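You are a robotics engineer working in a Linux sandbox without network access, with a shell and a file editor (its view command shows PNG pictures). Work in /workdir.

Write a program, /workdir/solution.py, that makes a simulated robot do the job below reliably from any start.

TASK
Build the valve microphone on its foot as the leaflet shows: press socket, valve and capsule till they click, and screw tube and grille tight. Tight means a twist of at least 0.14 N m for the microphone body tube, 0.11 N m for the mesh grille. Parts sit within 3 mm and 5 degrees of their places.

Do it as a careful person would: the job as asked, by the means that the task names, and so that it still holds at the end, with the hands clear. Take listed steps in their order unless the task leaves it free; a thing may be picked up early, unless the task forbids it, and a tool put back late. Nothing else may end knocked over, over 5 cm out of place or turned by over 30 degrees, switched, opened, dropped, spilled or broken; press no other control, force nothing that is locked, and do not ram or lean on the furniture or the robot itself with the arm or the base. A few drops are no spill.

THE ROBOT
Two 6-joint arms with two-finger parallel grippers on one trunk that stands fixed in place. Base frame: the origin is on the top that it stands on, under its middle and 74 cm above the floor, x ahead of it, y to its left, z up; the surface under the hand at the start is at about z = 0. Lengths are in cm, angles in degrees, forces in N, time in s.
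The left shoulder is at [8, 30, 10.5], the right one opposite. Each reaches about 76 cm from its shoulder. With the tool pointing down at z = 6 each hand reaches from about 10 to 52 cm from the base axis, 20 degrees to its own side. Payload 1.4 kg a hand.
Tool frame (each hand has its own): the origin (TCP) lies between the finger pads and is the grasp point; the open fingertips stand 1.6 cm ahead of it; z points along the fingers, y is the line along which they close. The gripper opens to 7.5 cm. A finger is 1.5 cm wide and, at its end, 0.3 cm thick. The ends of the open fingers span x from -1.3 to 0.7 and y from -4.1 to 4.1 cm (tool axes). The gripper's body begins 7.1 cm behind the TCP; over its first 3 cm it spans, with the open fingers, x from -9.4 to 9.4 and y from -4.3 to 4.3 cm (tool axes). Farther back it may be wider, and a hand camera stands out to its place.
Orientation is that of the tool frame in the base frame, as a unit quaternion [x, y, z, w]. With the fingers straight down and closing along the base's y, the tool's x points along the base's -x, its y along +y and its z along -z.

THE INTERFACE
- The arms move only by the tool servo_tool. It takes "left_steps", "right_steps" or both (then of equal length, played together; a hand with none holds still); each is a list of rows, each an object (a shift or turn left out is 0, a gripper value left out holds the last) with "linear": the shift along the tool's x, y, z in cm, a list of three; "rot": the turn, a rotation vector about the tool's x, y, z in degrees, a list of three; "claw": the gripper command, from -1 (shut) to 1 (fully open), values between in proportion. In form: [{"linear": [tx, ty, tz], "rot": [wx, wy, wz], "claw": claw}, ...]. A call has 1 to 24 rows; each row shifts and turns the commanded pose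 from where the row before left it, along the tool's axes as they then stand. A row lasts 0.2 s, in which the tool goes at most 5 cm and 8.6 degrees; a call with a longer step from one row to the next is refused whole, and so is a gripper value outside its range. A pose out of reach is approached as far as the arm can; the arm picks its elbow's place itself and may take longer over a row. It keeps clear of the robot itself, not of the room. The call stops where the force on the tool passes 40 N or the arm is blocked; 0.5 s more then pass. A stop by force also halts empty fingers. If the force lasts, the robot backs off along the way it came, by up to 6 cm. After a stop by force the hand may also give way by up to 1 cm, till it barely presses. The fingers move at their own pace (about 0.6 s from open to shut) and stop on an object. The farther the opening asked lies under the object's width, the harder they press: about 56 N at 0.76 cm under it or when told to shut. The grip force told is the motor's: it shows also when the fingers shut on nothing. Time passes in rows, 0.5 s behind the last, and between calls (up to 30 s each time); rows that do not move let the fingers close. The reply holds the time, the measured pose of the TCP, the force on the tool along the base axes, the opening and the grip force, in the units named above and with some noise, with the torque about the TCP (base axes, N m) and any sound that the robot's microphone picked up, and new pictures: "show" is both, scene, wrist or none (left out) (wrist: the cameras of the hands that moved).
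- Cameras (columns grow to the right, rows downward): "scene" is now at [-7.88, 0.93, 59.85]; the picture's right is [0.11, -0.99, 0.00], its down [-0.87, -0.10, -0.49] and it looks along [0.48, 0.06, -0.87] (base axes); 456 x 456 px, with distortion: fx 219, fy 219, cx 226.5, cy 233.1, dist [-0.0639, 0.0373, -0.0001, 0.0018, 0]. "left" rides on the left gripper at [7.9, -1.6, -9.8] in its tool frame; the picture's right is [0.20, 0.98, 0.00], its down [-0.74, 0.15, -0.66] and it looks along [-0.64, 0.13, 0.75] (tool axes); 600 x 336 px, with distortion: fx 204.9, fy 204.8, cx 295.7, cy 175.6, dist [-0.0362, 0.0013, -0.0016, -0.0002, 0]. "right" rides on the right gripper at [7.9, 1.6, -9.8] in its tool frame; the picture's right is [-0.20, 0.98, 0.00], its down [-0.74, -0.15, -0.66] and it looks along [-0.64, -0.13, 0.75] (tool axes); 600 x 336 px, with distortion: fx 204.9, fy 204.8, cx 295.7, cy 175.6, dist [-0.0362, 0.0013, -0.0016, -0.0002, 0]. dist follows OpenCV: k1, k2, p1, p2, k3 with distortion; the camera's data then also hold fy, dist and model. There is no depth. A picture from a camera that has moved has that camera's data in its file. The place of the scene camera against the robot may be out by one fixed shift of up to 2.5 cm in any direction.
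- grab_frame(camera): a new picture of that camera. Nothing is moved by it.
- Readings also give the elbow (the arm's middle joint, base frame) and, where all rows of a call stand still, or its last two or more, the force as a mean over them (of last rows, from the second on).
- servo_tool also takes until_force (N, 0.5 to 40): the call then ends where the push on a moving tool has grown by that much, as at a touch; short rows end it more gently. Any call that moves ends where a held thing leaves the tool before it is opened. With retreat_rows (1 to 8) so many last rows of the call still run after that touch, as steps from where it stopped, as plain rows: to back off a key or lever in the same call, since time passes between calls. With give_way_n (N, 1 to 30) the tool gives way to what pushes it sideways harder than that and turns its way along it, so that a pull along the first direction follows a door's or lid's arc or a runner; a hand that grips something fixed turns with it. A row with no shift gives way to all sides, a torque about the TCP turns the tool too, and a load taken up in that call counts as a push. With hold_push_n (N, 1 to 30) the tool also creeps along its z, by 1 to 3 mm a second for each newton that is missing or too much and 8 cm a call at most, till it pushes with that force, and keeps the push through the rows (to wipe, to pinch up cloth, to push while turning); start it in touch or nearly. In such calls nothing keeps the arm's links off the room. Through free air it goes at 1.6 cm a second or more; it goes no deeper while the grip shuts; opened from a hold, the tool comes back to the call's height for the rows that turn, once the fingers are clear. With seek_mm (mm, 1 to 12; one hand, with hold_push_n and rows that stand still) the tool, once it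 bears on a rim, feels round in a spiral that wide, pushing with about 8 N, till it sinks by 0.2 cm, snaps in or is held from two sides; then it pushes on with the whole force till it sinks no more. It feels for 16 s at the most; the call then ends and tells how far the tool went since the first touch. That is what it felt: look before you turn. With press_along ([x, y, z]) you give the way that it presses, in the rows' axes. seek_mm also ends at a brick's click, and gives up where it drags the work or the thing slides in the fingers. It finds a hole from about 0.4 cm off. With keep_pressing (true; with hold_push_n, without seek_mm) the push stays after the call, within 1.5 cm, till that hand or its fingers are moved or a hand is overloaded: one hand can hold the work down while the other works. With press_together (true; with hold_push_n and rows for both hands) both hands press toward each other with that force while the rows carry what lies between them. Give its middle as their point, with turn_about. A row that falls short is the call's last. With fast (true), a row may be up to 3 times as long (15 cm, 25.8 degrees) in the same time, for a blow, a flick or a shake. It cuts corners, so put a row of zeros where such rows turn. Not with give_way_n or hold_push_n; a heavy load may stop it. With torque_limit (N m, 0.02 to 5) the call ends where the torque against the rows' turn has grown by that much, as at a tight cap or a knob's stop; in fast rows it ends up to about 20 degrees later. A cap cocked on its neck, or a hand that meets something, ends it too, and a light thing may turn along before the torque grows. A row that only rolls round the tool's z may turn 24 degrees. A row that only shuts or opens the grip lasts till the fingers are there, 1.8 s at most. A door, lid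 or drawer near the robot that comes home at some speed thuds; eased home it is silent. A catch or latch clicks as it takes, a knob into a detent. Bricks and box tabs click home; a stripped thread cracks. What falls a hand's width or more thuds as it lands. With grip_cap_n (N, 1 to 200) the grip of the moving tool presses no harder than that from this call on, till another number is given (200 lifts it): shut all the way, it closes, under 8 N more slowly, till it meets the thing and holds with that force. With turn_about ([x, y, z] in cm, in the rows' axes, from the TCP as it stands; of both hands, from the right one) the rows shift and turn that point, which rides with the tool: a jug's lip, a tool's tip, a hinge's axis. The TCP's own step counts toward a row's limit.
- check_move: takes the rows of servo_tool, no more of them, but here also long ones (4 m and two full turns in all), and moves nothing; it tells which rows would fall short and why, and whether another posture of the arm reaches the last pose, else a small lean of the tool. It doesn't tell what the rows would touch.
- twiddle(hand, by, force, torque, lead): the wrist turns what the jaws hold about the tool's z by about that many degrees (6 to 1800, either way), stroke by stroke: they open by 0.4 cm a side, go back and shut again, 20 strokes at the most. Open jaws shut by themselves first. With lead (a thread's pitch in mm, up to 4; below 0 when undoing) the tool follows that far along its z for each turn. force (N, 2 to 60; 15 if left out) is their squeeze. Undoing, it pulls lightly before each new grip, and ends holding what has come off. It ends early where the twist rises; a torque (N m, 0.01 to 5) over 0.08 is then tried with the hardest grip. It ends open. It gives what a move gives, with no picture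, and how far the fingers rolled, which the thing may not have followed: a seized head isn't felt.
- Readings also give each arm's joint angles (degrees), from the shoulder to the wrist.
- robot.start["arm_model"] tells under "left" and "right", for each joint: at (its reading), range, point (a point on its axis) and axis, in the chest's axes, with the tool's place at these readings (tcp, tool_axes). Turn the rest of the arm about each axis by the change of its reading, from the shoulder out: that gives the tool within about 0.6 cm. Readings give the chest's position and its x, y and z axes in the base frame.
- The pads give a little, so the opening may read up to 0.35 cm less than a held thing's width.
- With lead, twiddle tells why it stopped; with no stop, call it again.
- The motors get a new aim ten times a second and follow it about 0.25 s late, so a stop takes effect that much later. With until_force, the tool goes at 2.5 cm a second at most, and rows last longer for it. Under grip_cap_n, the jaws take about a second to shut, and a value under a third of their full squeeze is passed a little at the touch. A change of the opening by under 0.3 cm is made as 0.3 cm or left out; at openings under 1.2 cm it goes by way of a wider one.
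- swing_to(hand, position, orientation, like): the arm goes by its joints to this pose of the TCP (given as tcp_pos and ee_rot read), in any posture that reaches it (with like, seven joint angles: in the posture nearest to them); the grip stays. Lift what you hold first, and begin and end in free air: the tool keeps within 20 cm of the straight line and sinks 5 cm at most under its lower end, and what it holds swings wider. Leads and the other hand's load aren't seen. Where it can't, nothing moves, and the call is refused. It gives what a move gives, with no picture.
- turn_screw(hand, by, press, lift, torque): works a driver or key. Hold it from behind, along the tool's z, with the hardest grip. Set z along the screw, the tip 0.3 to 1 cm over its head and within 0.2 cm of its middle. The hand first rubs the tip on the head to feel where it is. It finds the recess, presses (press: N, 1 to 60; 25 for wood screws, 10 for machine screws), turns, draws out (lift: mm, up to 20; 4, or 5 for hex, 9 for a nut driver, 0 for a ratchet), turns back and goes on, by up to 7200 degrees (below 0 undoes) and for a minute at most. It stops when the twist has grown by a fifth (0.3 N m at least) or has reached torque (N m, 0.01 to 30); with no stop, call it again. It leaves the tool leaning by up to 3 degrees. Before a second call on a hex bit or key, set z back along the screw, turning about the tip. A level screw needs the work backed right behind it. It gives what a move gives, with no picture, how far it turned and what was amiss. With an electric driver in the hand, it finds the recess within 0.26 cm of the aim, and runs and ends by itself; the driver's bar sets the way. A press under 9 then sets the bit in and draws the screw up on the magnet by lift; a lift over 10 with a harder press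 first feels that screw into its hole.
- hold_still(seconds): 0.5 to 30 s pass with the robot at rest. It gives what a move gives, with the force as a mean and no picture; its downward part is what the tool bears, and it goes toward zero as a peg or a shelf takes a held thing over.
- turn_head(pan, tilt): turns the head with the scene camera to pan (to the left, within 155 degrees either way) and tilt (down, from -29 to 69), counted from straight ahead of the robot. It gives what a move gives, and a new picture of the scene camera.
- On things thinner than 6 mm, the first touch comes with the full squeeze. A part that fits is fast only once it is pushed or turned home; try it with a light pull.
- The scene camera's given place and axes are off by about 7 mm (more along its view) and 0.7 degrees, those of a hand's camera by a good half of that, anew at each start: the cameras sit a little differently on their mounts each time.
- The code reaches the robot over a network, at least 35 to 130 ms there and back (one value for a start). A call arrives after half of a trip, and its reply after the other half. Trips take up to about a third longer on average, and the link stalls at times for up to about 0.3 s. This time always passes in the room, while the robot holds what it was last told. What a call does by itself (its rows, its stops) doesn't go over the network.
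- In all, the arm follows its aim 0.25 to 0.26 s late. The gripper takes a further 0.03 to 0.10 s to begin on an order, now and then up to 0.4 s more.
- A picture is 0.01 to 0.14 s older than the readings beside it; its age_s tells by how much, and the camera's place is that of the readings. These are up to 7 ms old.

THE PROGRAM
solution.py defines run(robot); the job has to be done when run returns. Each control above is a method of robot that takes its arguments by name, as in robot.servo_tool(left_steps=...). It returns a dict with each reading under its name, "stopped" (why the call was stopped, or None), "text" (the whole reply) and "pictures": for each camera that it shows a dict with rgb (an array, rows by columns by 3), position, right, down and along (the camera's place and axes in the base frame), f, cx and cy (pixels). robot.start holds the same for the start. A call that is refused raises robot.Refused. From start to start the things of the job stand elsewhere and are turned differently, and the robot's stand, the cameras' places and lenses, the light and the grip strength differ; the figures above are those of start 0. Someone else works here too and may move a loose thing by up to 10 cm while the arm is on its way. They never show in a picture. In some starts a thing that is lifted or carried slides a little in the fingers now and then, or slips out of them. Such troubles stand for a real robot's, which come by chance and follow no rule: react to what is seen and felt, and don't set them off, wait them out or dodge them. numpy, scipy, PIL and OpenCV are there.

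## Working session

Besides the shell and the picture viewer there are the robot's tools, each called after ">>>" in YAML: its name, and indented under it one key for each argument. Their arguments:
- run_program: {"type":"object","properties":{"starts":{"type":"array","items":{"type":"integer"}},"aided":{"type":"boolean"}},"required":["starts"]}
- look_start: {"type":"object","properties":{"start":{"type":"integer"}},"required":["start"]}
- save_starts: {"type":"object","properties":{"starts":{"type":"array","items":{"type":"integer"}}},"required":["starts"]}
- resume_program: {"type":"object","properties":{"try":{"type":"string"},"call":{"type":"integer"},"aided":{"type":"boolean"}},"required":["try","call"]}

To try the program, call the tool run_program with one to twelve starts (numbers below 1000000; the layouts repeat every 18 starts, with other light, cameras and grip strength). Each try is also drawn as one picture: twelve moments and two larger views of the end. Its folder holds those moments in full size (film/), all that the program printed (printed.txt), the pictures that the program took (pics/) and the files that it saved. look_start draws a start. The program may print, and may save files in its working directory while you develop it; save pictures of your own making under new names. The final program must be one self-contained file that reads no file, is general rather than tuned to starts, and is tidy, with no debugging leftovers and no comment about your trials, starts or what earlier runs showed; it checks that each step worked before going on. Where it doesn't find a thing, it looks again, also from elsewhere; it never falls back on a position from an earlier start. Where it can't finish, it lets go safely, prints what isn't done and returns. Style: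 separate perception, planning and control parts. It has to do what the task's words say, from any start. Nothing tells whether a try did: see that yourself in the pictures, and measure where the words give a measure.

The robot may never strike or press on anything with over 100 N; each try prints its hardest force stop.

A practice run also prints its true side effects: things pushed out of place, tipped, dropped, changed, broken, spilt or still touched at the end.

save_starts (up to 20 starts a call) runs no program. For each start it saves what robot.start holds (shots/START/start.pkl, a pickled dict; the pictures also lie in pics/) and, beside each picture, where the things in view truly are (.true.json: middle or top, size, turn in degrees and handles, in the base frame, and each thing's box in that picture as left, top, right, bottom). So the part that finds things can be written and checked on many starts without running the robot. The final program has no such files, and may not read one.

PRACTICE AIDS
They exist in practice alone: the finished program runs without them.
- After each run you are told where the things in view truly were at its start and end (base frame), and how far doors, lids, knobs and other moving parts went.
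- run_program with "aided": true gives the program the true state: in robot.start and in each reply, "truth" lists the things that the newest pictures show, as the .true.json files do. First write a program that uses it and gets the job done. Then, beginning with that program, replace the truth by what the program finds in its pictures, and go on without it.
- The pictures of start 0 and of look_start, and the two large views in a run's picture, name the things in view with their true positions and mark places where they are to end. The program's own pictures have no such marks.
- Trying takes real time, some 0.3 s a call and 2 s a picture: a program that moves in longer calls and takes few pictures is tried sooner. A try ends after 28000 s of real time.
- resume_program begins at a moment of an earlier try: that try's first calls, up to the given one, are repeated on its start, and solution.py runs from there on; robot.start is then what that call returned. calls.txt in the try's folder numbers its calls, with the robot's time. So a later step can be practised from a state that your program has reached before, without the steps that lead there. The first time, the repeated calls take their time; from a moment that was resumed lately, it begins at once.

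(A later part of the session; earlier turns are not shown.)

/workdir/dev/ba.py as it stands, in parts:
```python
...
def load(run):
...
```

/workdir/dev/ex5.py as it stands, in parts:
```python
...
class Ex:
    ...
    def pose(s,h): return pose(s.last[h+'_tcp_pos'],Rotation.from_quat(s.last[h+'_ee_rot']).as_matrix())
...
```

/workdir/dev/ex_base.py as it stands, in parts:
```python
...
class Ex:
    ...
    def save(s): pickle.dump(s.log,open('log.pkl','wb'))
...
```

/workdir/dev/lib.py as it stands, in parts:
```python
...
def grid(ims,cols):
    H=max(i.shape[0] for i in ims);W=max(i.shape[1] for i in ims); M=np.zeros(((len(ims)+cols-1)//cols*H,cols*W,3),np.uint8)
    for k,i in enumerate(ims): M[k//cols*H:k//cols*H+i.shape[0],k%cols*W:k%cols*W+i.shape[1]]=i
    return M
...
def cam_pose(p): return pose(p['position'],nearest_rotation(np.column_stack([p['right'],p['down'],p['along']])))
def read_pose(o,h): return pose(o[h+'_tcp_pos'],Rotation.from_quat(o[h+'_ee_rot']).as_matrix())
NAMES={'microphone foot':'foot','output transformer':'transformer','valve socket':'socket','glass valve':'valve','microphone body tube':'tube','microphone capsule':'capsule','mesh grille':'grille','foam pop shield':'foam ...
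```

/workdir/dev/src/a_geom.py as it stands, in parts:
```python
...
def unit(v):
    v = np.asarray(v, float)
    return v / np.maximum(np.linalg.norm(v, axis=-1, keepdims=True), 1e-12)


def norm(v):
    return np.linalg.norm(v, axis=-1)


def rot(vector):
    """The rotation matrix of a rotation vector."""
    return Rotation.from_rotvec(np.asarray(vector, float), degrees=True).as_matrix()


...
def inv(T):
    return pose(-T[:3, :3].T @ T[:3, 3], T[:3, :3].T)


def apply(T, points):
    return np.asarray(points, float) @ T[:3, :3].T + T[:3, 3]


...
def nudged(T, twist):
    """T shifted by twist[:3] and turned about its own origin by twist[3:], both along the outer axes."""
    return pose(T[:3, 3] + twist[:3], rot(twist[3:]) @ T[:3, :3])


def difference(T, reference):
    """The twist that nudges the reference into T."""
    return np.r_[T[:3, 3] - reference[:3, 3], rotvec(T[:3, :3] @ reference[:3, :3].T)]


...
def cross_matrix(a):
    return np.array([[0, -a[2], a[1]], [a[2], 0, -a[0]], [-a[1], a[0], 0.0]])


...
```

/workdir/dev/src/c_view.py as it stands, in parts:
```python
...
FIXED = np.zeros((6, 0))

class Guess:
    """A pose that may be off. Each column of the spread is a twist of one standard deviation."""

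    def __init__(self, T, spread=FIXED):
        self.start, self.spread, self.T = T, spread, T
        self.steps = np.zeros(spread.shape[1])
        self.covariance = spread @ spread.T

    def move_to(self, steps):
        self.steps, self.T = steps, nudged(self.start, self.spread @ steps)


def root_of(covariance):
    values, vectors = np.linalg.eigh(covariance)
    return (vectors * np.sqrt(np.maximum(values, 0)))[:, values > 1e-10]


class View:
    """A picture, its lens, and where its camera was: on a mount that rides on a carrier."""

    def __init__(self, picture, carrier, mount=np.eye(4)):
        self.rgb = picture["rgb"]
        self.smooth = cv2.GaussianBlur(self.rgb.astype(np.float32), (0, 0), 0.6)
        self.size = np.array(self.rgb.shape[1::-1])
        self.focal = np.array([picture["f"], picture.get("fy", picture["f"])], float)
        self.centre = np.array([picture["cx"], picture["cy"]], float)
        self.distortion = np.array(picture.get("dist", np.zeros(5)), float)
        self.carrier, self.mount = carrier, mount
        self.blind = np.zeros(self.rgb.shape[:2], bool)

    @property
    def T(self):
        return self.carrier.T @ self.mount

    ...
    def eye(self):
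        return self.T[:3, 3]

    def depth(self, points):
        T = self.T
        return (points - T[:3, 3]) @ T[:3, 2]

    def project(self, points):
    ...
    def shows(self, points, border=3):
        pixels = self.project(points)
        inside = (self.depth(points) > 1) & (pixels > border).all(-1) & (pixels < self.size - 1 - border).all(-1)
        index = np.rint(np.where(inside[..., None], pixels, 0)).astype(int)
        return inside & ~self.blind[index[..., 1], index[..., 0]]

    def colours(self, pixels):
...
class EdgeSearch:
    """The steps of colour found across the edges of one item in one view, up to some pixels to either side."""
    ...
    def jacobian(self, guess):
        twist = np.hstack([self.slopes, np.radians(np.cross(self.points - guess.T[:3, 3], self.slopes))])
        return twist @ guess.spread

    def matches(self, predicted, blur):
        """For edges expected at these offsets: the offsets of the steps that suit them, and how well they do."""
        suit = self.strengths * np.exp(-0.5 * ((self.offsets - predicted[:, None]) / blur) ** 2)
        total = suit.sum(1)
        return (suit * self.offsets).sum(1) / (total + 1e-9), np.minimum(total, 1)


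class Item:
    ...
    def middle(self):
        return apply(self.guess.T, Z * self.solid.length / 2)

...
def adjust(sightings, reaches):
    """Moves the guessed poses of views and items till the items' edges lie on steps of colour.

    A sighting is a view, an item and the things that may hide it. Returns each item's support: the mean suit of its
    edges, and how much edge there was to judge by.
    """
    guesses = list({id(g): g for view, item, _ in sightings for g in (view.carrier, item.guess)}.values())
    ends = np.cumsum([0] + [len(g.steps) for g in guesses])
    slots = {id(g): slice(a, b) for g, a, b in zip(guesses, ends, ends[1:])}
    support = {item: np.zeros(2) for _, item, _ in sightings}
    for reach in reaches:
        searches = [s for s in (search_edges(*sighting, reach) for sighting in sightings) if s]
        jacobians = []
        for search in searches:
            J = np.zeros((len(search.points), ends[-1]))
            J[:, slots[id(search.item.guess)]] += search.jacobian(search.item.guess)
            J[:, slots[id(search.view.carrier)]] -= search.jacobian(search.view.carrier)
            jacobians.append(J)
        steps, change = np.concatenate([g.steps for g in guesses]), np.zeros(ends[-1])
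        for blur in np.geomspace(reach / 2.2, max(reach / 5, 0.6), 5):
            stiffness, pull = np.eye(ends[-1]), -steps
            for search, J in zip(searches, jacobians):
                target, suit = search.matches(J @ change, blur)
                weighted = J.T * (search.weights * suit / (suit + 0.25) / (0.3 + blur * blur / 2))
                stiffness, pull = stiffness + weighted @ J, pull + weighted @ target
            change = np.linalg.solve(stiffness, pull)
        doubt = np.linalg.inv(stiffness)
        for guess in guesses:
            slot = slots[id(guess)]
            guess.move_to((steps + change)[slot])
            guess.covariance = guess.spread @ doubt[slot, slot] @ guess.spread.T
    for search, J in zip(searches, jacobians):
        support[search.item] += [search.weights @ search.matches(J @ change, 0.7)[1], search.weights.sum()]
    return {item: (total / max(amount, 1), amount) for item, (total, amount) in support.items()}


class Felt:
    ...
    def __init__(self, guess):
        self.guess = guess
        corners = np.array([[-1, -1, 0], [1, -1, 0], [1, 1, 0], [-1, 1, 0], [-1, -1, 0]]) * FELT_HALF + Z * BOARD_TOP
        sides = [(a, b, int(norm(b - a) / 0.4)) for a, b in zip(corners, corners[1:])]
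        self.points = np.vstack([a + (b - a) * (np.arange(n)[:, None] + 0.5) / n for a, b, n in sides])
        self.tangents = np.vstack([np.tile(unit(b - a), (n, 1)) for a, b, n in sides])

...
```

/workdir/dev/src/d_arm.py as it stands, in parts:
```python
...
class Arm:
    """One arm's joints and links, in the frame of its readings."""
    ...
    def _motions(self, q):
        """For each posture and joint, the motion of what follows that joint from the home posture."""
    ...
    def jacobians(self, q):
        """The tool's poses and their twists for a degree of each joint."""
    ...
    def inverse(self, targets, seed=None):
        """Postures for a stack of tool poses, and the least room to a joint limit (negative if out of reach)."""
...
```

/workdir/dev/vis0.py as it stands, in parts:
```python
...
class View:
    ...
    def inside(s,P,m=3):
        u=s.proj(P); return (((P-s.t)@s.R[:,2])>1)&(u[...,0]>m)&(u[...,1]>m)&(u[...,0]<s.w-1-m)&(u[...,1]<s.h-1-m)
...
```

```bash
cd /workdir; export OMP_NUM_THREADS=1; cat > dev/k2.py <<'E'
import sys;sys.path.insert(0,'/workdir/dev')
from lib import *
from scipy.optimize import minimize
D=pickle.load(open(sys.argv[1] if len(sys.argv)>1 else 'dev/kin.pkl','rb'))
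def grav(a,q):
    T=a._motions(q)[0]; sh,el,wr,kn=a.points[1:5]; tool=a.tool
    ms=[(1,(sh+el)/2,1.2),(2,(el+wr)/2,1.0),(3,(wr+kn)/2,.4),(5,apply(tool,[-3.5,0,-11]),1.0)]
    tau=np.zeros(6)
    for j in range(6):
        ax=T[j,:3,:3]@a.axes[j]; p=apply(T[j],a.points[j])
        for k,c,m in ms:
            if k>=j: tau[j]+=ax@np.cross(apply(T[k],c)-p,-Z*m*9.81)/100
    return tau
def feats(a,r):
    q=r['q']; T,J=a.jacobians(q); T=T[0];J=J[0];R=T[:3,:3]; I=np.eye(3);O=np.zeros((3,3)); p=T[:3,3]-a.base; g=grav(a,q); dq=np.radians(q-[0,0,105,60,90,0])
    M=a._motions(q)[0]
    def tw(R,o): return np.vstack([-cross_matrix(T[:3,3]-o)@R*np.pi/180,R])
    d=np.sign(r['qc']-q)*np.minimum(np.abs(r['qc']-q)/.4,1) if r['qc'] is not None else np.zeros(6)
    return dict(off=J,tool_t=np.vstack([R,O]),tool_r=np.vstack([O,R]),base_t=np.vstack([I,O]),base_r=tw(I,a.base),gain=J*dq,gain2=J*dq**2,grav=J*g,gsign=J*np.tanh(g/.05),back=J*d,
      link_t=np.hstack([np.vstack([M[j,:3,:3],O]) for j in range(5)]),link_r=np.hstack([tw(M[j,:3,:3],apply(M[j],a.points[j+1])) for j in range(5)]),
      noise_j=J)
sets=[]
for run,h,a,rows in D:
    F=[feats(a,r) for r in rows]; n=len(rows)
    K={k:(lambda A:A@A.T)(np.vstack([f[k] for f in F])) for k in F[0]}
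    from scipy.linalg import block_diag
    K['noise_j']=block_diag(*[f['noise_j']@f['noise_j'].T for f in F]); K['meas']=block_diag(*[r['cov'] for r in rows]); K['white']=np.eye(6*n)
    sets.append((K,np.concatenate([difference(r['true'],r['read']) for r in rows]),F,run,h))
def nll(x,keys):
    t=0;g=np.zeros(len(x))
    for K,e,*_ in sets:
        C=sum(np.exp(2*v)*K[k] for k,v in zip(keys,x)); Ci=np.linalg.inv(C); al=Ci@e; t+=.5*e@al+.5*np.linalg.slogdet(C)[1]; W=Ci-np.outer(al,al)
        g+=[np.exp(2*v)*(W*K[k]).sum() for k,v in zip(keys,x)]
    return t,g
base=['off','tool_t','tool_r','meas','white','noise_j']
for ex in ([],['base_t'],['base_t','base_r'],['base_t','grav'],['base_t','gain'],['base_t','back'],['base_t','gsign'],['base_t','link_t','link_r'],[k for k in sets[0][0] if k not in base]):
    keys=base+ex; r=minimize(nll,np.full(len(keys),-1.),args=(keys,),jac=True,method='L-BFGS-B',bounds=[(-6,2)]*len(keys)); print(round(r.fun),{k:round(float(np.exp(v)),2) for k,v in zip(keys,r.x)})
s=dict(zip(keys,np.exp(r.x)))
for K,e,F,run,h in sets:
    al=np.linalg.solve(sum(s[k]**2*K[k] for k in keys),e)
    print(run[5:],h,*['\n   %s %s'%(k,s[k]**2*np.vstack([f[k] for f in F]).T@al) for k in ('off','base_t','grav','back')])
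E
python dev/k2.py
```

```text
-561 {'off': 1.88, 'tool_t': 0.36, 'tool_r': 0.32, 'meas': 0.48, 'white': 0.29, 'noise_j': 0.07}
-1353 {'off': 1.6, 'tool_t': 0.34, 'tool_r': 0.32, 'meas': 0.97, 'white': 0.01, 'noise_j': 0.15, 'base_t': 0.69}
-1457 {'off': 1.61, 'tool_t': 0.35, 'tool_r': 0.31, 'meas': 0.98, 'white': 0.02, 'noise_j': 0.12, 'base_t': 0.67, 'base_r': 0.44}
-1375 {'off': 1.66, 'tool_t': 0.34, 'tool_r': 0.32, 'meas': 0.93, 'white': 0.01, 'noise_j': 0.14, 'base_t': 0.69, 'grav': 0.23}
-1389 {'off': 1.6, 'tool_t': 0.33, 'tool_r': 0.32, 'meas': 0.93, 'white': 0.01, 'noise_j': 0.14, 'base_t': 0.69, 'gain': 0.23}
-1422 {'off': 1.6, 'tool_t': 0.34, 'tool_r': 0.32, 'meas': 0.98, 'white': 0.02, 'noise_j': 0.12, 'base_t': 0.69, 'back': 0.1}
-1382 {'off': 1.62, 'tool_t': 0.34, 'tool_r': 0.33, 'meas': 0.93, 'white': 0.02, 'noise_j': 0.14, 'base_t': 0.69, 'gsign': 0.2}
-1386 {'off': 1.63, 'tool_t': 0.34, 'tool_r': 0.32, 'meas': 0.9, 'white': 0.0, 'noise_j': 0.14, 'base_t': 0.71, 'link_t': 0.09, 'link_r': 0.13}
-1784 {'off': 1.64, 'tool_t': 0.35, 'tool_r': 0.31, 'meas': 0.92, 'white': 0.02, 'noise_j': 0.04, 'base_t': 0.67, 'base_r': 0.52, 'gain': 0.03, 'gain2': 0.06, 'grav': 0.09, 'gsign': 0.12, 'back': 0.11, 'link_t': 0.05, 'link_r': 0.1}
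005_start0 left 
   off [-0.12  0.15 -0.33 -3.3   0.19 -1.24] 
   base_t [-1.45 -0.19 -0.25] 
   grav [ 0.    0.05  0.01 -0.01  0.03  0.  ] 
   back [-0.18 -0.03 -0.01 -0.02 -0.1  -0.1 ]
005_start0 right 
   off [-0.02 -0.55  0.55 -1.14  0.4  -4.56] 
   base_t [-0.11  0.52 -0.23] 
   grav [0.   0.08 0.04 0.04 0.03 0.  ] 
   back [-0.18 -0.07 -0.01 -0.03 -0.1  -0.11]
005_start8 left 
   off [ 0.02  0.17  0.46  0.13  0.24 -2.  ] 
   base_t [ 0.52 -0.22 -0.42] 
   grav [0.   0.05 0.03 0.04 0.   0.  ] 
   back [-0.17 -0.03 -0.   -0.04 -0.08 -0.15]
005_start8 right 
   off [-0.58  0.18  0.19  1.46 -2.21 -1.87] 
   base_t [ 1.01 -0.19 -0.29] 
   grav [0.   0.07 0.04 0.07 0.02 0.  ] 
   back [-0.22 -0.06 -0.01 -0.03 -0.11 -0.08]
007_start0 left 
   off [-0.43  0.28 -0.29 -3.72  0.3  -1.37] 
   base_t [-1.39 -0.24  0.09] 
   grav [0.   0.03 0.1  0.08 0.01 0.  ] 
   back [-0.2   0.03 -0.01 -0.04 -0.06 -0.1 ]
007_start0 right 
   off [ 0.29 -0.62  0.18 -1.06  0.23 -4.35] 
   base_t [-0.07  0.33 -0.22] 
   grav [ 0.    0.08  0.05  0.1   0.   -0.  ] 
   back [-0.2  -0.05 -0.   -0.06 -0.08 -0.08]
007_start9 left 
   off [ 0.22 -0.31  0.33  2.14  0.93 -1.83] 
   base_t [ 1.18 -0.23 -0.41] 
   grav [ 0.    0.07  0.06  0.16 -0.01  0.  ] 
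   back [-0.2  -0.06 -0.01 -0.15 -0.11 -0.17]
007_start9 right 
   off [-0.06  0.24 -0.22 -0.94 -0.12  0.86] 
   base_t [-0.35  0.03 -0.02] 
   grav [0.   0.03 0.05 0.04 0.04 0.  ] 
   back [-0.15 -0.03 -0.02 -0.04 -0.12 -0.16]
007_start10 left 
   off [ 0.37 -0.26 -0.14 -4.52  1.42 -3.89] 
   base_t [-1.84 -0.58  0.05] 
   grav [ 0.    0.07  0.03  0.04 -0.05  0.  ] 
   back [-0.14 -0.01 -0.   -0.01 -0.06 -0.06]
007_start10 right 
   off [ 0.53 -0.46 -0.4   2.96  1.71 -2.02] 
   base_t [ 1.03  0.29 -0.43] 
   grav [0.   0.06 0.06 0.06 0.01 0.  ] 
   back [-0.24 -0.08 -0.04 -0.13 -0.13 -0.06]
```

```bash
cd /workdir; export OMP_NUM_THREADS=1
cat > dev/t6.py <<'E'
import sys;sys.path.insert(0,'/workdir/dev')
from lib import *
L=pickle.load(open('runs/006_start0/log.pkl','rb'))
print([(t,list(o['pictures']),o['left_width']) for t,o,c in L if 'pictures' in o])
ims=[]
for t,o,c in L:
    if t=='claw' and 'left' in o['pictures']:
        im=(255*(o['pictures']['left']['rgb'][100:,60:500,::-1]/255.)**.55).astype(np.uint8); ims.append(cv2.resize(im,None,fx=2,fy=2,interpolation=cv2.INTER_CUBIC))
st=pickle.load(open('shots/3/start.pkl','rb'))
for h in('left','right'):
    im=(255*(st['pictures'][h]['rgb'][100:,60:500,::-1]/255.)**.55).astype(np.uint8); ims.append(cv2.resize(im,None,fx=2,fy=2,interpolation=cv2.INTER_CUBIC))
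cv2.imwrite('pics/m.png',grid(ims[:4]+ims[-2:],2))
E
python dev/t6.py
```

```text
[('start', ['scene', 'right', 'left'], 7.5), ('', [], 7.5), ('', [], 7.5), ('', [], 7.5), ('', [], 7.5), ('claw', ['right', 'left'], 7.5), ('claw', ['right', 'left'], 5.6), ('claw', ['right', 'left'], 3.8), ('claw', ['right', 'left'], 1.9), ('claw', ['right', 'left'], 0.0), ('claw', ['right', 'left'], 7.5), ('', [], 7.5), ('', [], 7.5), ('', [], 7.5), ('', [], 7.5), ('other', ['scene', 'left'], 7.5), ('', [], 7.5), ('other', ['scene', 'left'], 7.5), ('', [], 7.48), ('other', ['scene', 'left'], 7.48), ('', [], 7.5), ('other', ['scene', 'left'], 7.5), ('', [], 7.5), ('', [], 7.5)]
```

View /workdir/pics/m.png

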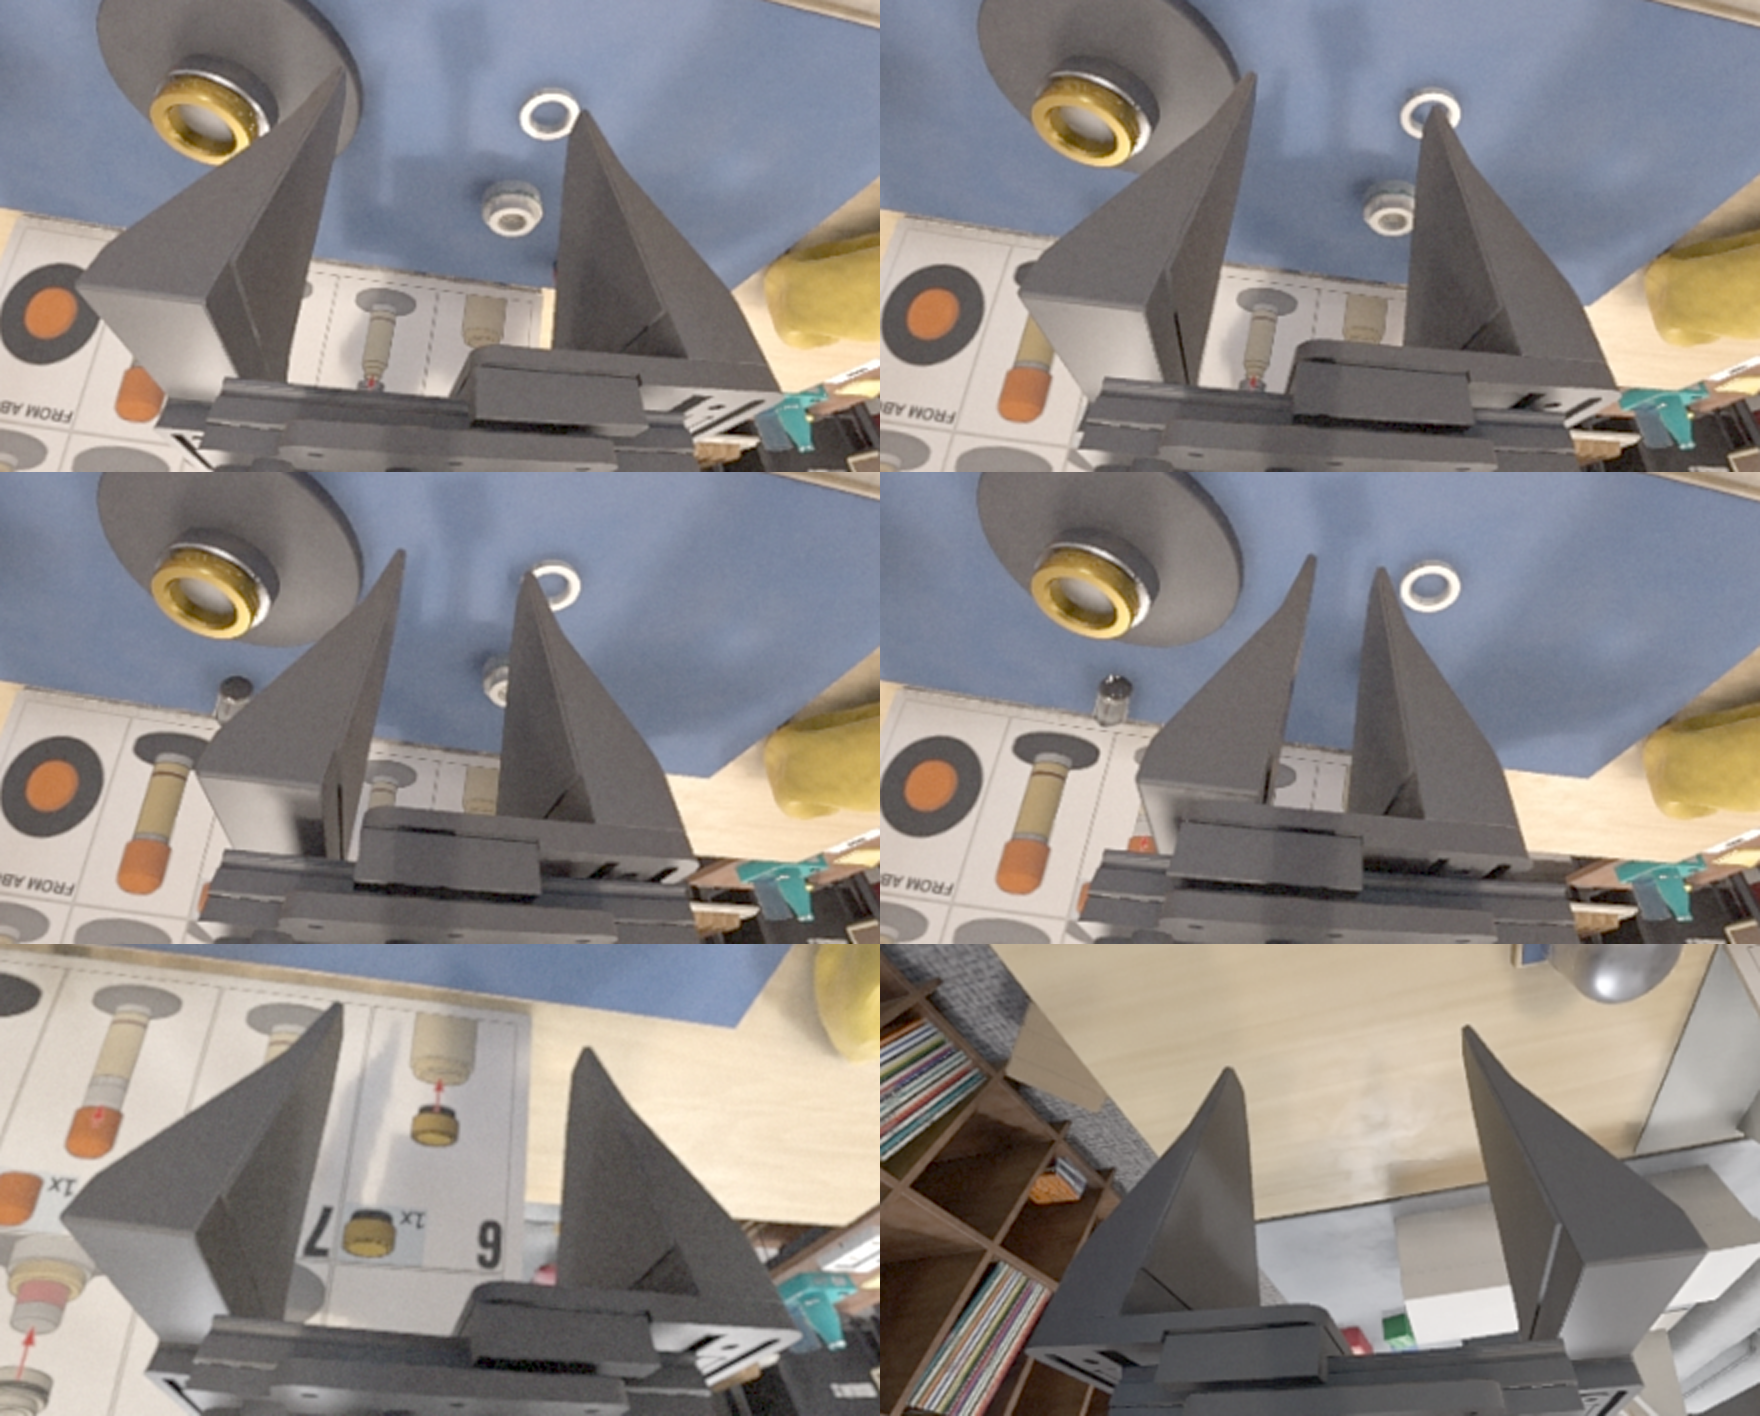

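```bash
cd /workdir; export OMP_NUM_THREADS=1; cat > dev/t7.py <<'E'
import sys;sys.path.insert(0,'/workdir/dev')
from lib import *
for s in range(18):
    T={}
    for f in glob.glob(f'shots/{s}/pics/*.true.json'):
        for t in json.load(open(f))['things']: T[t['name']]=t
    b=T['microphone kit board']; B=pose([*b['centre'][:2],0],rot([0,0,b['yaw']+90])); l=T['microphone leaflet']
    rel=lambda n: '(%5.1f %5.1f%s)'%(*apply(inv(B),T[n]['centre'])[:2],'L' if T[n]['tilt']>45 else 't' if T[n]['tilt']>2 else ' ') if n in T else '(   ?        )'
    print('%2d'%s,'%5.1f %5.1f %4d'%(*b['centre'][:2],b['yaw']),'leaf',rel('microphone leaflet'),l['yaw']-b['yaw'],*[rel(n) for n in NAMES],[(n[:8],T[n]['centre'][:2]) for n in T if n not in NAMES and 'microphone' not in n])
print(list(NAMES.values()))
E
python dev/t7.py
```

```text
 0  30.8  12.9  -90 leaf ( 23.8  -2.1 ) 0.0 ( -3.9  -1.8 ) (  8.1  18.9 ) (  2.0  12.9 ) (  8.4  -4.5L) ( -3.8 -21.7L) (-15.1  -2.9 ) (  1.7 -32.1 ) (-14.9 -19.3t) [('yellow k', [31.2, 57.7]), ('stickers', [73.5, -15.0])]
 1  30.8   7.9  -90 leaf ( 23.1   0.0 ) 0.0 ( -2.5  -9.2 ) ( -3.4  15.2 ) (  6.2  16.1 ) (  8.6  -1.8L) (  8.3  -9.7L) (-11.2   3.0 ) (  6.7 -31.6 ) ( -5.5 -22.5 ) [('yellow k', [31.2, 52.7]), ('stickers', [73.5, -20.0])]
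 2  29.0  11.9  -94 leaf ( 25.1   5.5 ) 5.0 ( -3.4   1.7 ) (  3.3  14.3 ) (  9.6  -7.8 ) ( -3.4  19.7L) (  7.3   1.3L) ( -7.7 -17.5 ) (  0.6 -30.9 ) (-15.1 -22.2t) [('yellow k', [31.2, 57.7]), ('stickers', [73.5, -15.0])]
 3  30.8  12.9  -90 leaf ( 23.1   0.0 ) 0.0 ( -4.8  -0.1 ) (  9.9  -4.4 ) ( -5.1  19.3 ) (  5.7   0.9L) (  1.4 -14.3L) ( -8.9 -11.8 ) ( 10.7 -29.5 ) ( -4.9 -24.1 ) [('yellow k', [31.2, 57.7]), ('stickers', [73.5, -15.0])]
 4  25.3   5.2  -90 leaf ( 24.4   2.7 ) -1.0 (  4.9  -1.5 ) (  0.4  13.3 ) ( -4.2  19.4 ) (  2.4 -11.9L) (  7.8  14.6L) (-14.3  11.6 ) ( -6.4 -30.5 ) (-13.4 -20.7t) [('stickers', [68.5, -20.0]), ('yellow k', [26.2, 52.7])]
 5  30.8   7.9  -90 leaf ( 23.1   0.0 ) 0.0 (  0.8   2.3 ) (  7.2  20.4 ) (  1.1  21.5 ) ( 10.7  -9.9L) (  5.5 -13.0 ) (-14.1 -10.8t) (  6.9 -29.4 ) (-13.7   9.4t) [('yellow k', [31.2, 52.7]), ('stickers', [73.5, -20.0])]
 6  30.6   0.7  -89 leaf ( 23.3   1.8 ) -1.0 (  0.0   0.0 ) ( 10.3  17.8 ) ( -2.2  19.4 ) ( 10.2   3.4L) ( -3.0 -11.2L) (-10.3   9.4 ) (  7.9 -27.0 ) (-15.5 -14.9 ) [('yellow k', [31.2, 47.7]), ('stickers', [73.5, -25.0])]
 7  30.8   7.9  -90 leaf ( 23.7  -3.8 ) 0.0 (  4.6  -4.0 ) (  1.0   9.0 ) ( -0.1  20.0 ) ( 10.3  10.1L) (  9.8 -15.4L) (-15.3  -9.7 ) (  8.2 -27.0 ) (-14.6 -18.5t) [('yellow k', [31.2, 52.7]), ('stickers', [73.5, -20.0])]
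 8  30.8  12.9  -90 leaf ( 23.1   0.0 ) 0.0 (  0.0   0.0 ) (  1.8  10.6 ) ( -2.9  21.0 ) ( 10.4   2.9L) (  3.0 -18.0L) ( -9.5 -24.2 ) (  3.2 -30.2 ) (-13.3 -12.4t) [('yellow k', [31.2, 57.7]), ('stickers', [73.5, -15.0])]
 9  30.8   7.9  -90 leaf ( 23.1   0.0 ) 0.0 ( -1.2   2.1 ) ( -1.8  17.5 ) (  9.9  19.5 ) ( -5.0  13.0 ) (  1.7 -12.5L) (-11.1 -13.5 ) (  5.1 -26.7 ) (-15.4 -23.2 ) [('yellow k', [31.2, 52.7]), ('stickers', [73.5, -20.0])]
10  25.8  12.9  -90 leaf ( 23.4  -1.5 ) 1.0 (  3.0   0.9 ) ( 10.3  19.7 ) ( -4.9  20.0 ) (  0.8  18.4L) (  5.5 -13.0 ) ( -5.3 -19.6 ) (  9.3 -29.5 ) (-10.8   0.7 ) [('stickers', [68.5, -15.0]), ('yellow k', [26.2, 57.7])]
11  30.8   2.9  -90 leaf ( 24.0   2.3 ) 0.0 ( -2.5   4.3 ) (  9.2  20.3 ) (  1.5  15.1 ) ( -4.0  20.3L) (  4.7 -15.3L) (-13.9  -3.7t) (  1.7 -28.1 ) (-15.4 -24.2t) [('yellow k', [31.2, 47.7]), ('stickers', [73.5, -25.0])]
12  30.8  -2.1  -90 leaf ( 23.8   0.6 ) -1.0 (  0.0   0.0 ) ( -4.8  20.2 ) (  3.7  16.1 ) (  3.6  21.3L) (  3.5 -16.2L) (-14.0   1.7 ) (  3.0 -25.1 ) ( -4.6 -24.0 ) [('yellow k', [31.2, 42.7]), ('stickers', [73.5, -30.0])]
13  30.8  12.9  -90 leaf ( 23.4  -1.3 ) 1.0 ( -3.4   1.6 ) (  0.4  16.2 ) (  9.0   8.0 ) ( -5.0  16.5L) (  8.4 -19.6L) (-14.5 -12.5 ) (  8.4 -28.6 ) (-10.4 -23.7 ) [('yellow k', [31.2, 57.7]), ('stickers', [73.5, -15.0])]
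14  30.8   2.9  -90 leaf ( 23.3  -2.7 ) -1.0 ( -4.6   1.1 ) (  9.4  -1.2 ) (  1.2  -9.9 ) ( -4.4 -16.1L) (  9.3 -21.4L) ( -9.5 -10.7 ) ( -1.5 -31.2 ) (-15.5 -19.4t) [('yellow k', [31.2, 47.7]), ('stickers', [73.5, -25.0])]
15  30.8  12.9  -90 leaf ( 23.9  10.0 ) -1.0 ( -2.2   0.4 ) ( 10.3  15.0 ) ( -4.9  16.2 ) ( 10.0   1.1L) (  7.6 -13.3L) (-15.2 -11.7L) ( -6.1 -30.6 ) (-10.8 -21.3 ) [('yellow k', [31.2, 57.7]), ('stickers', [73.5, -15.0])]
16  25.8   2.9  -90 leaf ( 23.7   0.1 ) -1.0 (  2.1  -1.5 ) (  4.7  16.1 ) ( -4.3  21.4 ) ( -0.4  13.1L) (  0.9 -15.8L) (-14.9   2.6 ) (  2.8 -31.9 ) ( -9.5 -22.6 ) [('yellow k', [26.2, 47.7]), ('stickers', [68.5, -25.0])]
17  29.1   2.8  -90 leaf ( 24.8   0.1 ) 0.0 (  0.0   0.0 ) (  9.1  20.7 ) (  0.0  12.6 ) (  0.4  18.2L) (  0.8 -12.9L) (-10.9  -9.8 ) (  2.1 -22.5 ) (-11.6 -17.7 ) [('yellow k', [31.2, 47.7]), ('stickers', [73.5, -25.0])]
['foot', 'transformer', 'socket', 'valve', 'tube', 'capsule', 'grille', 'foam']
```

```bash
cd /workdir; export OMP_NUM_THREADS=1; cat > dev/k3.py <<'E'
import sys;sys.path.insert(0,'/workdir/dev')
from lib import *
for run in ['runs/005_start0','runs/005_start8','runs/007_start0','runs/007_start9','runs/007_start10']:
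    L=pickle.load(open(run+'/log.pkl','rb')); st=L[0][1]
    for h in('left','right'):
        a=Arm(st['arm_model'][h],np.array([0,0,10.5])); A=[];B=[]
        for t,o,c in L[1:]:
            if h not in o.get('pictures',{}): continue
            c=c[h]; c=c if isinstance(c,np.ndarray) else pose(*c); q=np.array(o[h+'_joint angles'])[a.real]; qr=a.inverse(read_pose(o,h),q)[0][0]; qc=a.inverse(c,q)[0][0]
            if np.abs(qc-qr).max()>2: continue
            J=a.jacobians(q)[1][0]; tau=np.degrees(J[:3]).T@np.array(o[h+'_wrist_force'])/100+J[3:].T@np.array(o[h+'_torque']); A.append(qc-qr);B.append(tau)
        A=np.array(A);B=np.array(B); k=(A*B).sum(0)/(A*A).sum(0)
        print(run,h,'K',k,'res deg',(A-B/k).std(0),'lag',np.median(np.abs(A),0),'q-qr',q-qr)
print(o['text'])
print(np.c_[A,B])
E
python dev/k3.py
```

```text
runs/005_start0 left K [-0.5   0.44 -1.26  0.16  0.06 -0.04] res deg [0.36 0.57 0.26 3.87 2.08 1.8 ] lag [0.34 0.56 0.76 0.63 0.72 0.83] q-qr [-0.06 -0.06  0.06 -0.04  0.02 -0.  ]
runs/005_start0 right K [-0.65  0.46 -1.21  0.56 -0.04 -0.06] res deg [0.48 0.68 0.72 1.86 2.36 2.38] lag [0.29 0.76 0.7  0.65 0.75 0.89] q-qr [ 0.    0.01 -0.1   0.06  0.02 -0.04]
runs/005_start8 left K [-0.09  0.34 -1.14  0.38  0.04 -0.04] res deg [1.89 0.69 0.3  1.67 3.15 2.22] lag [0.33 0.75 0.93 0.58 0.73 0.7 ] q-qr [-0.01 -0.04  0.07 -0.05 -0.   -0.06]
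runs/005_start8 right K [-1.06  0.5  -1.38  0.85 -0.01 -0.  ] res deg [ 0.24  0.36  0.53  1.22 11.91 69.91] lag [0.14 1.23 0.72 0.74 0.75 0.87] q-qr [-0.07 -0.05  0.04 -0.05 -0.03 -0.05]
runs/007_start0 left K [-0.48  0.01 -1.31  0.17 -0.1  -0.07] res deg [ 0.4  34.94  0.26  3.27  1.14  0.76] lag [0.32 0.73 0.66 0.61 0.69 0.84] q-qr [-0.   -0.01 -0.01 -0.01  0.02 -0.04]
runs/007_start0 right K [-0.62  0.3  -1.29  0.42 -0.13 -0.07] res deg [0.31 0.88 0.32 1.48 0.91 0.84] lag [0.31 0.79 0.79 0.65 0.53 0.66] q-qr [-0.03 -0.03 -0.   -0.02  0.02 -0.03]
runs/007_start9 left K [-0.13  0.24 -1.24  0.34 -0.08 -0.02] res deg [1.32 1.17 0.49 2.33 1.45 3.21] lag [0.35 0.78 0.71 0.65 0.52 0.48] q-qr [ 0.05 -0.06  0.    0.01 -0.05 -0.06]
runs/007_start9 right K [-0.42  0.04 -1.17  0.69 -0.01 -0.17] res deg [ 0.49 12.34  0.35  0.7  19.58  0.49] lag [0.49 0.92 0.82 0.37 0.8  0.43] q-qr [-0.05  0.09 -0.16  0.1  -0.1  -0.08]
runs/007_start10 left K [-0.5  -0.04 -0.85  0.17  0.11 -0.08] res deg [0.43 6.8  0.56 2.7  1.27 0.93] lag [0.29 0.49 0.69 0.5  0.67 0.56] q-qr [ 0.03  0.02 -0.06  0.04  0.05 -0.01]
runs/007_start10 right K [-0.34  0.17 -1.41  0.8   0.   -0.06] res deg [ 0.47  1.92  0.27  0.57 91.74  1.61] lag [0.29 0.96 0.77 0.69 0.7  0.53] q-qr [ 0.04 -0.04 -0.01  0.03  0.09  0.1 ]
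time: 216.4
left_tcp_pos: [22.22, 29.03, 13.81]
left_ee_rot: [-0.216, 0.971, 0.053, -0.09]
left_wrist_force: [-0.4, 0.0, -0.9]
left_torque: [0.0, -0.02, 0.02]
left_width: 7.49
left_finger_force: 0.1
left_joint angles: [0.3, -5.1, 0.0, 109.1, 87.4, 93.5, 25.7]
left_elbow: [5.7, 29.99, 36.8]
right_tcp_pos: [24.61, -29.79, 16.05]
right_ee_rot: [0.003, 1.0, 0.006, 0.005]
right_wrist_force: [2.5, 0.7, 1.1]
right_torque: [0.02, -0.06, -0.02]
right_width: 7.49
right_finger_force: 0.2
right_joint angles: [0.0, -9.2, 0.0, 104.8, 83.8, 89.4, 0.4]
right_elbow: [3.8, -30.01, 36.59]
right joints allow a turn about the tool's z of: [110.0, -110.0]
chest position: [-0.02, 0.01, 10.49]
chest axes: [[1.0, 0.0, 0.0], [0.0, 1.0, 0.0], [0.0, 0.0, 1.0]]
head pan, tilt: [13.2, 59.2]
[[ 0.04 -0.94  0.86  0.31  0.57  0.04  0.02 -0.19 -0.95 -0.56 -0.1   0.04]
 [ 0.34  1.    0.29 -0.46 -0.6  -0.38 -0.07 -0.55 -0.76 -0.27  0.12 -0.01]
 [-0.33  1.05 -0.9   0.62 -0.97  0.7   0.22  0.66  1.63  0.99  0.01 -0.17]
 [ 0.27 -1.45  1.01 -1.06  0.71 -0.67 -0.39 -0.51 -1.57 -0.97  0.14  0.05]
 [ 0.42 -0.96  0.66 -0.69 -0.61 -0.41  0.08 -0.31 -1.42 -0.88 -0.    0.05]
 [-0.33  1.11 -1.28  0.9  -0.67  0.47  0.42  0.45  1.56  1.07  0.01 -0.25]
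 [ 0.29 -0.93  0.54 -0.41  0.9  -0.44 -0.01 -0.28 -1.   -0.63 -0.04  0.11]
 [ 0.28 -0.9   0.81 -0.88 -0.9  -0.53 -0.03 -0.2  -0.65 -0.36  0.05  0.04]
 [-0.11 -0.67  0.47 -0.73 -0.41 -0.26  0.16 -0.47 -1.29 -0.68 -0.05  0.1 ]
 [ 0.34 -0.7   0.48 -0.75  0.97  0.7   0.06 -0.21 -0.77 -0.41 -0.06 -0.04]
 [-0.37  0.53  0.49 -0.39 -0.7  -0.71  0.06 -0.33 -0.23  0.1   0.01  0.05]
 [ 0.13  1.07  0.47 -0.69  0.48  0.58 -0.26 -0.58 -0.49 -0.09  0.06 -0.01]
 [-0.3  -1.48  0.77 -0.81  0.7   0.78 -0.04 -0.04 -0.89 -0.86 -0.03  0.09]
 [-0.26 -1.29  0.84 -0.71 -1.14  0.66  0.19 -0.46 -1.71 -1.15 -0.23  0.17]
 [ 0.04 -0.82  0.89  0.51  0.69 -0.31  0.11 -0.1  -0.8  -0.62 -0.14  0.05]]
```

```bash
cd /workdir; export OMP_NUM_THREADS=1; cat > dev/k3.py <<'E'
import sys;sys.path.insert(0,'/workdir/dev')
from lib import *
for run in ['runs/005_start0','runs/005_start8','runs/007_start0','runs/007_start9','runs/007_start10']:
    L=pickle.load(open(run+'/log.pkl','rb')); st=L[0][1]
    for h in('left','right'):
        a=Arm(st['arm_model'][h],np.array([0,0,10.5])); A=[];B=[];A2=[]
        for t,o,c in L[1:]:
            if h not in o.get('pictures',{}): continue
            c=c[h]; c=c if isinstance(c,np.ndarray) else pose(*c); q=np.array(o[h+'_joint angles'])[a.real]; qr=a.inverse(read_pose(o,h),q)[0][0]; qc=a.inverse(c,q)[0][0]
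            if np.abs(qc-qr).max()>2: continue
            J=a.jacobians(q)[1][0]; J[:3]=np.degrees(J[:3])/100; W=np.linalg.inv(J.T)*(qc-qr); A.append(W); A2.append(np.linalg.pinv(J[:3].T)*(qc-qr)); B.append(np.r_[o[h+'_wrist_force'],o[h+'_torque']])
        A=np.array(A);B=np.array(B);A2=np.array(A2)
        for name,M,y in (('F',A[:,:3],B[:,:3]),('F2',A2,B[:,:3]),('T',A[:,3:],B[:,3:])):
            M=M.reshape(-1,6);y=y.ravel(); k=np.linalg.lstsq(M,y,rcond=None)[0]; print(run[5:],h,name,k,'res %.3f of %.3f'%((M@k-y).std(),y.std()))
E
python dev/k3.py | head -18
```

```text
005_start0 left F [-0.46 -0.53 -0.52  0.01 -0.06 -0.03] res 0.582 of 2.037
005_start0 left F2 [-0.81 -0.41 -1.93 -0.08 -0.14  0.21] res 0.760 of 2.037
005_start0 left T [ 0.05 -0.02  0.02 -0.06 -0.1  -0.04] res 0.031 of 0.055
005_start0 right F [-0.56 -1.1   0.05 -0.2  -0.09 -0.1 ] res 1.205 of 3.136
005_start0 right F2 [-1.07 -0.49 -2.81 -0.38 -0.38 -5.21] res 1.847 of 3.136
005_start0 right T [-0.04 -0.02  0.04 -0.06 -0.05 -0.04] res 0.025 of 0.050
005_start8 left F [-0.19 -0.53 -0.45 -0.05  0.09  0.1 ] res 0.654 of 2.109
005_start8 left F2 [ 0.13 -0.44 -1.69  0.04  0.31  0.17] res 0.869 of 2.109
005_start8 left T [ 0.04  0.01 -0.   -0.07 -0.05 -0.03] res 0.032 of 0.046
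005_start8 right F [-0.71 -0.87  0.1  -0.18 -0.22  0.03] res 1.096 of 3.329
005_start8 right F2 [-1.07 -0.32 -3.   -0.36  0.45  1.7 ] res 1.623 of 3.329
005_start8 right T [ 0.08 -0.02  0.02 -0.03 -0.04 -0.03] res 0.019 of 0.041
007_start0 left F [-0.48 -0.36 -0.62 -0.01 -0.07  0.06] res 0.620 of 1.602
007_start0 left F2 [-0.56 -0.32 -1.83 -0.29 -0.14 -0.62] res 0.825 of 1.602
007_start0 left T [ 0.    0.    0.   -0.04 -0.05 -0.04] res 0.031 of 0.054
007_start0 right F [-0.44 -0.46 -0.52  0.01  0.06  0.11] res 0.683 of 2.016
007_start0 right F2 [-0.73 -0.22 -1.83 -0.26 -0.1   0.22] res 0.968 of 2.016
007_start0 right T [-0.01 -0.   -0.   -0.04 -0.05 -0.04] res 0.032 of 0.050
```

```bash
cd /workdir; export OMP_NUM_THREADS=1; mkdir -p dev/old; cp -r dev/src dev/old/src1; python - <<'E'
s=open('dev/src/c_view.py').read()
a=s.index('class Guess'); b=s.index('def root_of')
s=s[:a]+'''class Guess:
    """A pose in its parent's frame that may be off. Each column of the spread is a twist of one standard deviation."""

    def __init__(self, local, spread=FIXED, parent=None):
        self.start, self.local, self.spread, self.parent = local, local, spread, parent
        self.steps, self.doubt = np.zeros(spread.shape[1]), np.eye(spread.shape[1])

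    @property
    def T(self):
        return self.parent.T @ self.local if self.parent else self.local

    @property
    def covariance(self):
        return self.spread @ self.doubt @ self.spread.T

    def chain(self):
        return [self] + (self.parent.chain() if self.parent else [])

    def twists(self):
        return np.kron(np.eye(2), self.parent.T[:3, :3]) @ self.spread if self.parent else self.spread

    def move_to(self, steps):
        self.steps, self.local = steps, nudged(self.start, self.spread @ steps)


'''+s[b:]
s=s.replace('''    """A picture, its lens, and where its camera was: on a mount that rides on a carrier."""

    def __init__(self, picture, carrier, mount=np.eye(4)):''','''    """A picture, its lens, and where its camera was."""

    def __init__(self, picture, guess):''').replace('''        self.carrier, self.mount = carrier, mount
        self.blind = np.zeros(self.rgb.shape[:2], bool)
''','''        self.guess = guess
''').replace('self.carrier.T @ self.mount','self.guess.T').replace('''        inside = (self.depth(points) > 1) & (pixels > border).all(-1) & (pixels < self.size - 1 - border).all(-1)
        index = np.rint(np.where(inside[..., None], pixels, 0)).astype(int)
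        return inside & ~self.blind[index[..., 1], index[..., 0]]
''','''        return (self.depth(points) > 1) & (pixels > border).all(-1) & (pixels < self.size - 1 - border).all(-1)
''').replace('return twist @ guess.spread','return twist @ guess.twists()')
s=s.replace('''for g in (view.carrier, item.guess)}.values())''','''for g in view.guess.chain() + item.guess.chain()}.values())''')
s=s.replace('''            J[:, slots[id(search.item.guess)]] += search.jacobian(search.item.guess)
            J[:, slots[id(search.view.carrier)]] -= search.jacobian(search.view.carrier)
''','''            for sign, end in ((1, search.item.guess), (-1, search.view.guess)):
                for guess in end.chain():
                    J[:, slots[id(guess)]] += sign * search.jacobian(guess)
''').replace('guess.covariance = guess.spread @ doubt[slot, slot] @ guess.spread.T','guess.doubt = doubt[slot, slot]')
open('dev/src/c_view.py','w').write(s)
E
cat > dev/fing.py <<'E'
import sys;sys.path.insert(0,'/workdir/dev')
from lib import *
# nodes: x, y outward, z
OUT=np.array([(.5,.3,1.6),(.6,.45,.3),(.7,.65,-1.3),(.7,1.15,-2.9),(.7,1.8,-4.5),(.7,2.25,-5.6)])
BACK=np.array([(-.2,0,1.6),(-1.0,0,.8),(-1.9,0,0),(-2.8,0,-1),(-3.6,0,-2),(-4.8,0,-3.2)])
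FRONT=np.array([(.5,0,1.6),(.7,0,-1.3),(.7,0,-4)])
N=np.vstack([OUT,BACK,FRONT])
if os.path.exists('dev/fing.npy'): N=np.load('dev/fing.npy')
SEG=[(i,i+1) for i in range(5)]+[(i,i+1) for i in range(6,11)]+[(12,13),(13,14),(0,12),(12,6)]
class F:
    step=staticmethod(any_step)
    def __init__(s,w): s.w=w; s.guess=Guess(np.eye(4))
    def edges(s,v):
        P=[];T=[];s.W=[]
        for sg in(1,-1):
            inner=sg*v.eye[1]<s.w/2
            for k,(a,b) in enumerate(SEG):
                if (5<=k<10 or k==13) and not inner or (k in(10,11) and inner): continue
                n=max(int(norm(N[a]-N[b])/.2),2)
                for t in (np.arange(n)+.5)/n:
                    P.append((N[a]*(1-t)+N[b]*t+[0,s.w/2,0])*[1,sg,1]);T.append(unit(N[b]-N[a])*[1,sg,1]); w=np.zeros((len(N),3));w[a]=np.array([1,sg,1])*(1-t);w[b]=np.array([1,sg,1])*t; s.W.append(w)
        s.W=np.array(s.W); return np.array(P),np.array(T),np.ones(len(P))
def cam(o,h): return inv(read_pose(o,h))@cam_pose(o['pictures'][h])
data=[];G={}
def add(o,h,key):
    if (key,h) not in G: G[key,h]=Guess(cam(o,h),np.diag([.25]*3+[.3]*3))
    data.append((View(o['pictures'][h],G[key,h]),F(o[h+'_width'])))
for s in range(18):
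    o=pickle.load(open(f'shots/{s}/start.pkl','rb'))
    for h in('left','right'): add(o,h,s)
for t,o,c in pickle.load(open('runs/006_start0/log.pkl','rb')):
    if t=='claw' and 1<o['left_width']<7:
        for h in('left','right'): add(o,h,0)
for r,k in(('005_start8',8),('007_start9',9),('007_start10',10),('007_start0',0)):
    for t,o,c in pickle.load(open(f'runs/{r}/log.pkl','rb'))[1::5]:
        for h in o['pictures']: add(o,h,k)
G=list(G.values()); N0=N.copy(); sig=np.full(N.shape,.4); sig[:,2]=.02; sig[6:,1]=.03; sig[[0,6,12],2]=.1; sig=sig.ravel(); n=N.size; ix={id(g):n+6*i+np.arange(6) for i,g in enumerate(G)}
def show():
    ims=[]
    for v,f in [data[i] for i in (0,7,16,33,38,41)]:
        im=cv2.resize((255*(v.rgb[100:300,60:500,::-1]/255.)**.55).astype(np.uint8),None,fx=2,fy=2,interpolation=cv2.INTER_CUBIC)
        for u in (v.project(f.edges(v)[0])-[60,100]+.5)*2-.5: cv2.circle(im,(int(round(u[0])),int(round(u[1]))),1,(0,255,0),-1)
        ims.append(im)
    cv2.imwrite('pics/m.png',grid(ims,2))
for reach in eval(sys.argv[1]):
    S=[]
    for v,f in data:
        P,T,W=f.edges(v); s=EdgeSearch(v,f,P,T,W,reach); S.append((s,np.hstack([(f.W*s.slopes[:,None]).reshape(len(P),-1)*sig,-s.jacobian(v.guess)]),np.r_[np.arange(n),ix[id(v.guess)]]))
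    st=np.concatenate([(N-N0).ravel()/sig]+[g.steps for g in G]); ch=0*st
    for blur in np.geomspace(reach/2.2,max(reach/5,.6),5):
        H=np.eye(len(st));b=-st.copy();tot=[]
        for s,J,i in S:
            t,su=s.matches(J@ch[i],blur); W=J.T*(su/(su+.25)/(.3+blur*blur/2)); H[np.ix_(i,i)]+=W@J;b[i]+=W@t;tot.append(su.mean())
        ch=np.linalg.solve(H,b)
    st=st+ch; N=N0+(st[:n]*sig).reshape(N.shape)
    for g in G: g.move_to(st[ix[id(g)]])
    print(reach,np.mean(tot),np.min(tot))
print(N); A=np.array([g.spread@g.steps for g in G]); print(A.mean(0),A.std(0)); show()
if len(sys.argv)>2: np.save('dev/fing.npy',N)
E
python dev/fing.py "(16,16,12,12,8,8,6,4,4,3,3,2,2)"
```

```text
16 0.7995289459592702 0.5725958191069365
16 0.8389043080125345 0.6825589662886085
12 0.805973432422158 0.6333733355455367
12 0.8067925093674149 0.6208230251025144
8 0.7706756815425521 0.5627078233801952
8 0.7898442500952954 0.5665196294161946
6 0.7718032199116156 0.5199023590614104
4 0.7459613344060484 0.4604718642848151
4 0.743964519317727 0.4605134104073727
3 0.7243742657611203 0.4354823973437256
3 0.719510525660528 0.43369113847407115
2 0.7187289511837791 0.4347759310324227
2 0.7154427624196072 0.4297475638709238
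[[ 0.72  0.25  1.63]
 [ 0.68  0.51  0.3 ]
 [ 0.74  0.76 -1.21]
 [ 0.71  1.5  -2.9 ]
 [ 0.72  2.23 -4.64]
 [-0.35  3.46 -5.59]
 [-0.38  0.    1.68]
 [-1.19  0.    0.8 ]
 [-1.88  0.01  0.01]
 [-2.79  0.08 -1.  ]
 [-3.71  0.14 -2.  ]
 [-4.75  0.2  -3.2 ]
 [ 0.66 -0.    1.64]
 [-0.34  0.05 -1.3 ]
 [ 0.15  0.07 -4.  ]]
[ 0.03  0.04  0.14  0.01  0.02 -0.04] [0.29 0.22 0.4  0.2  0.2  0.16]
```

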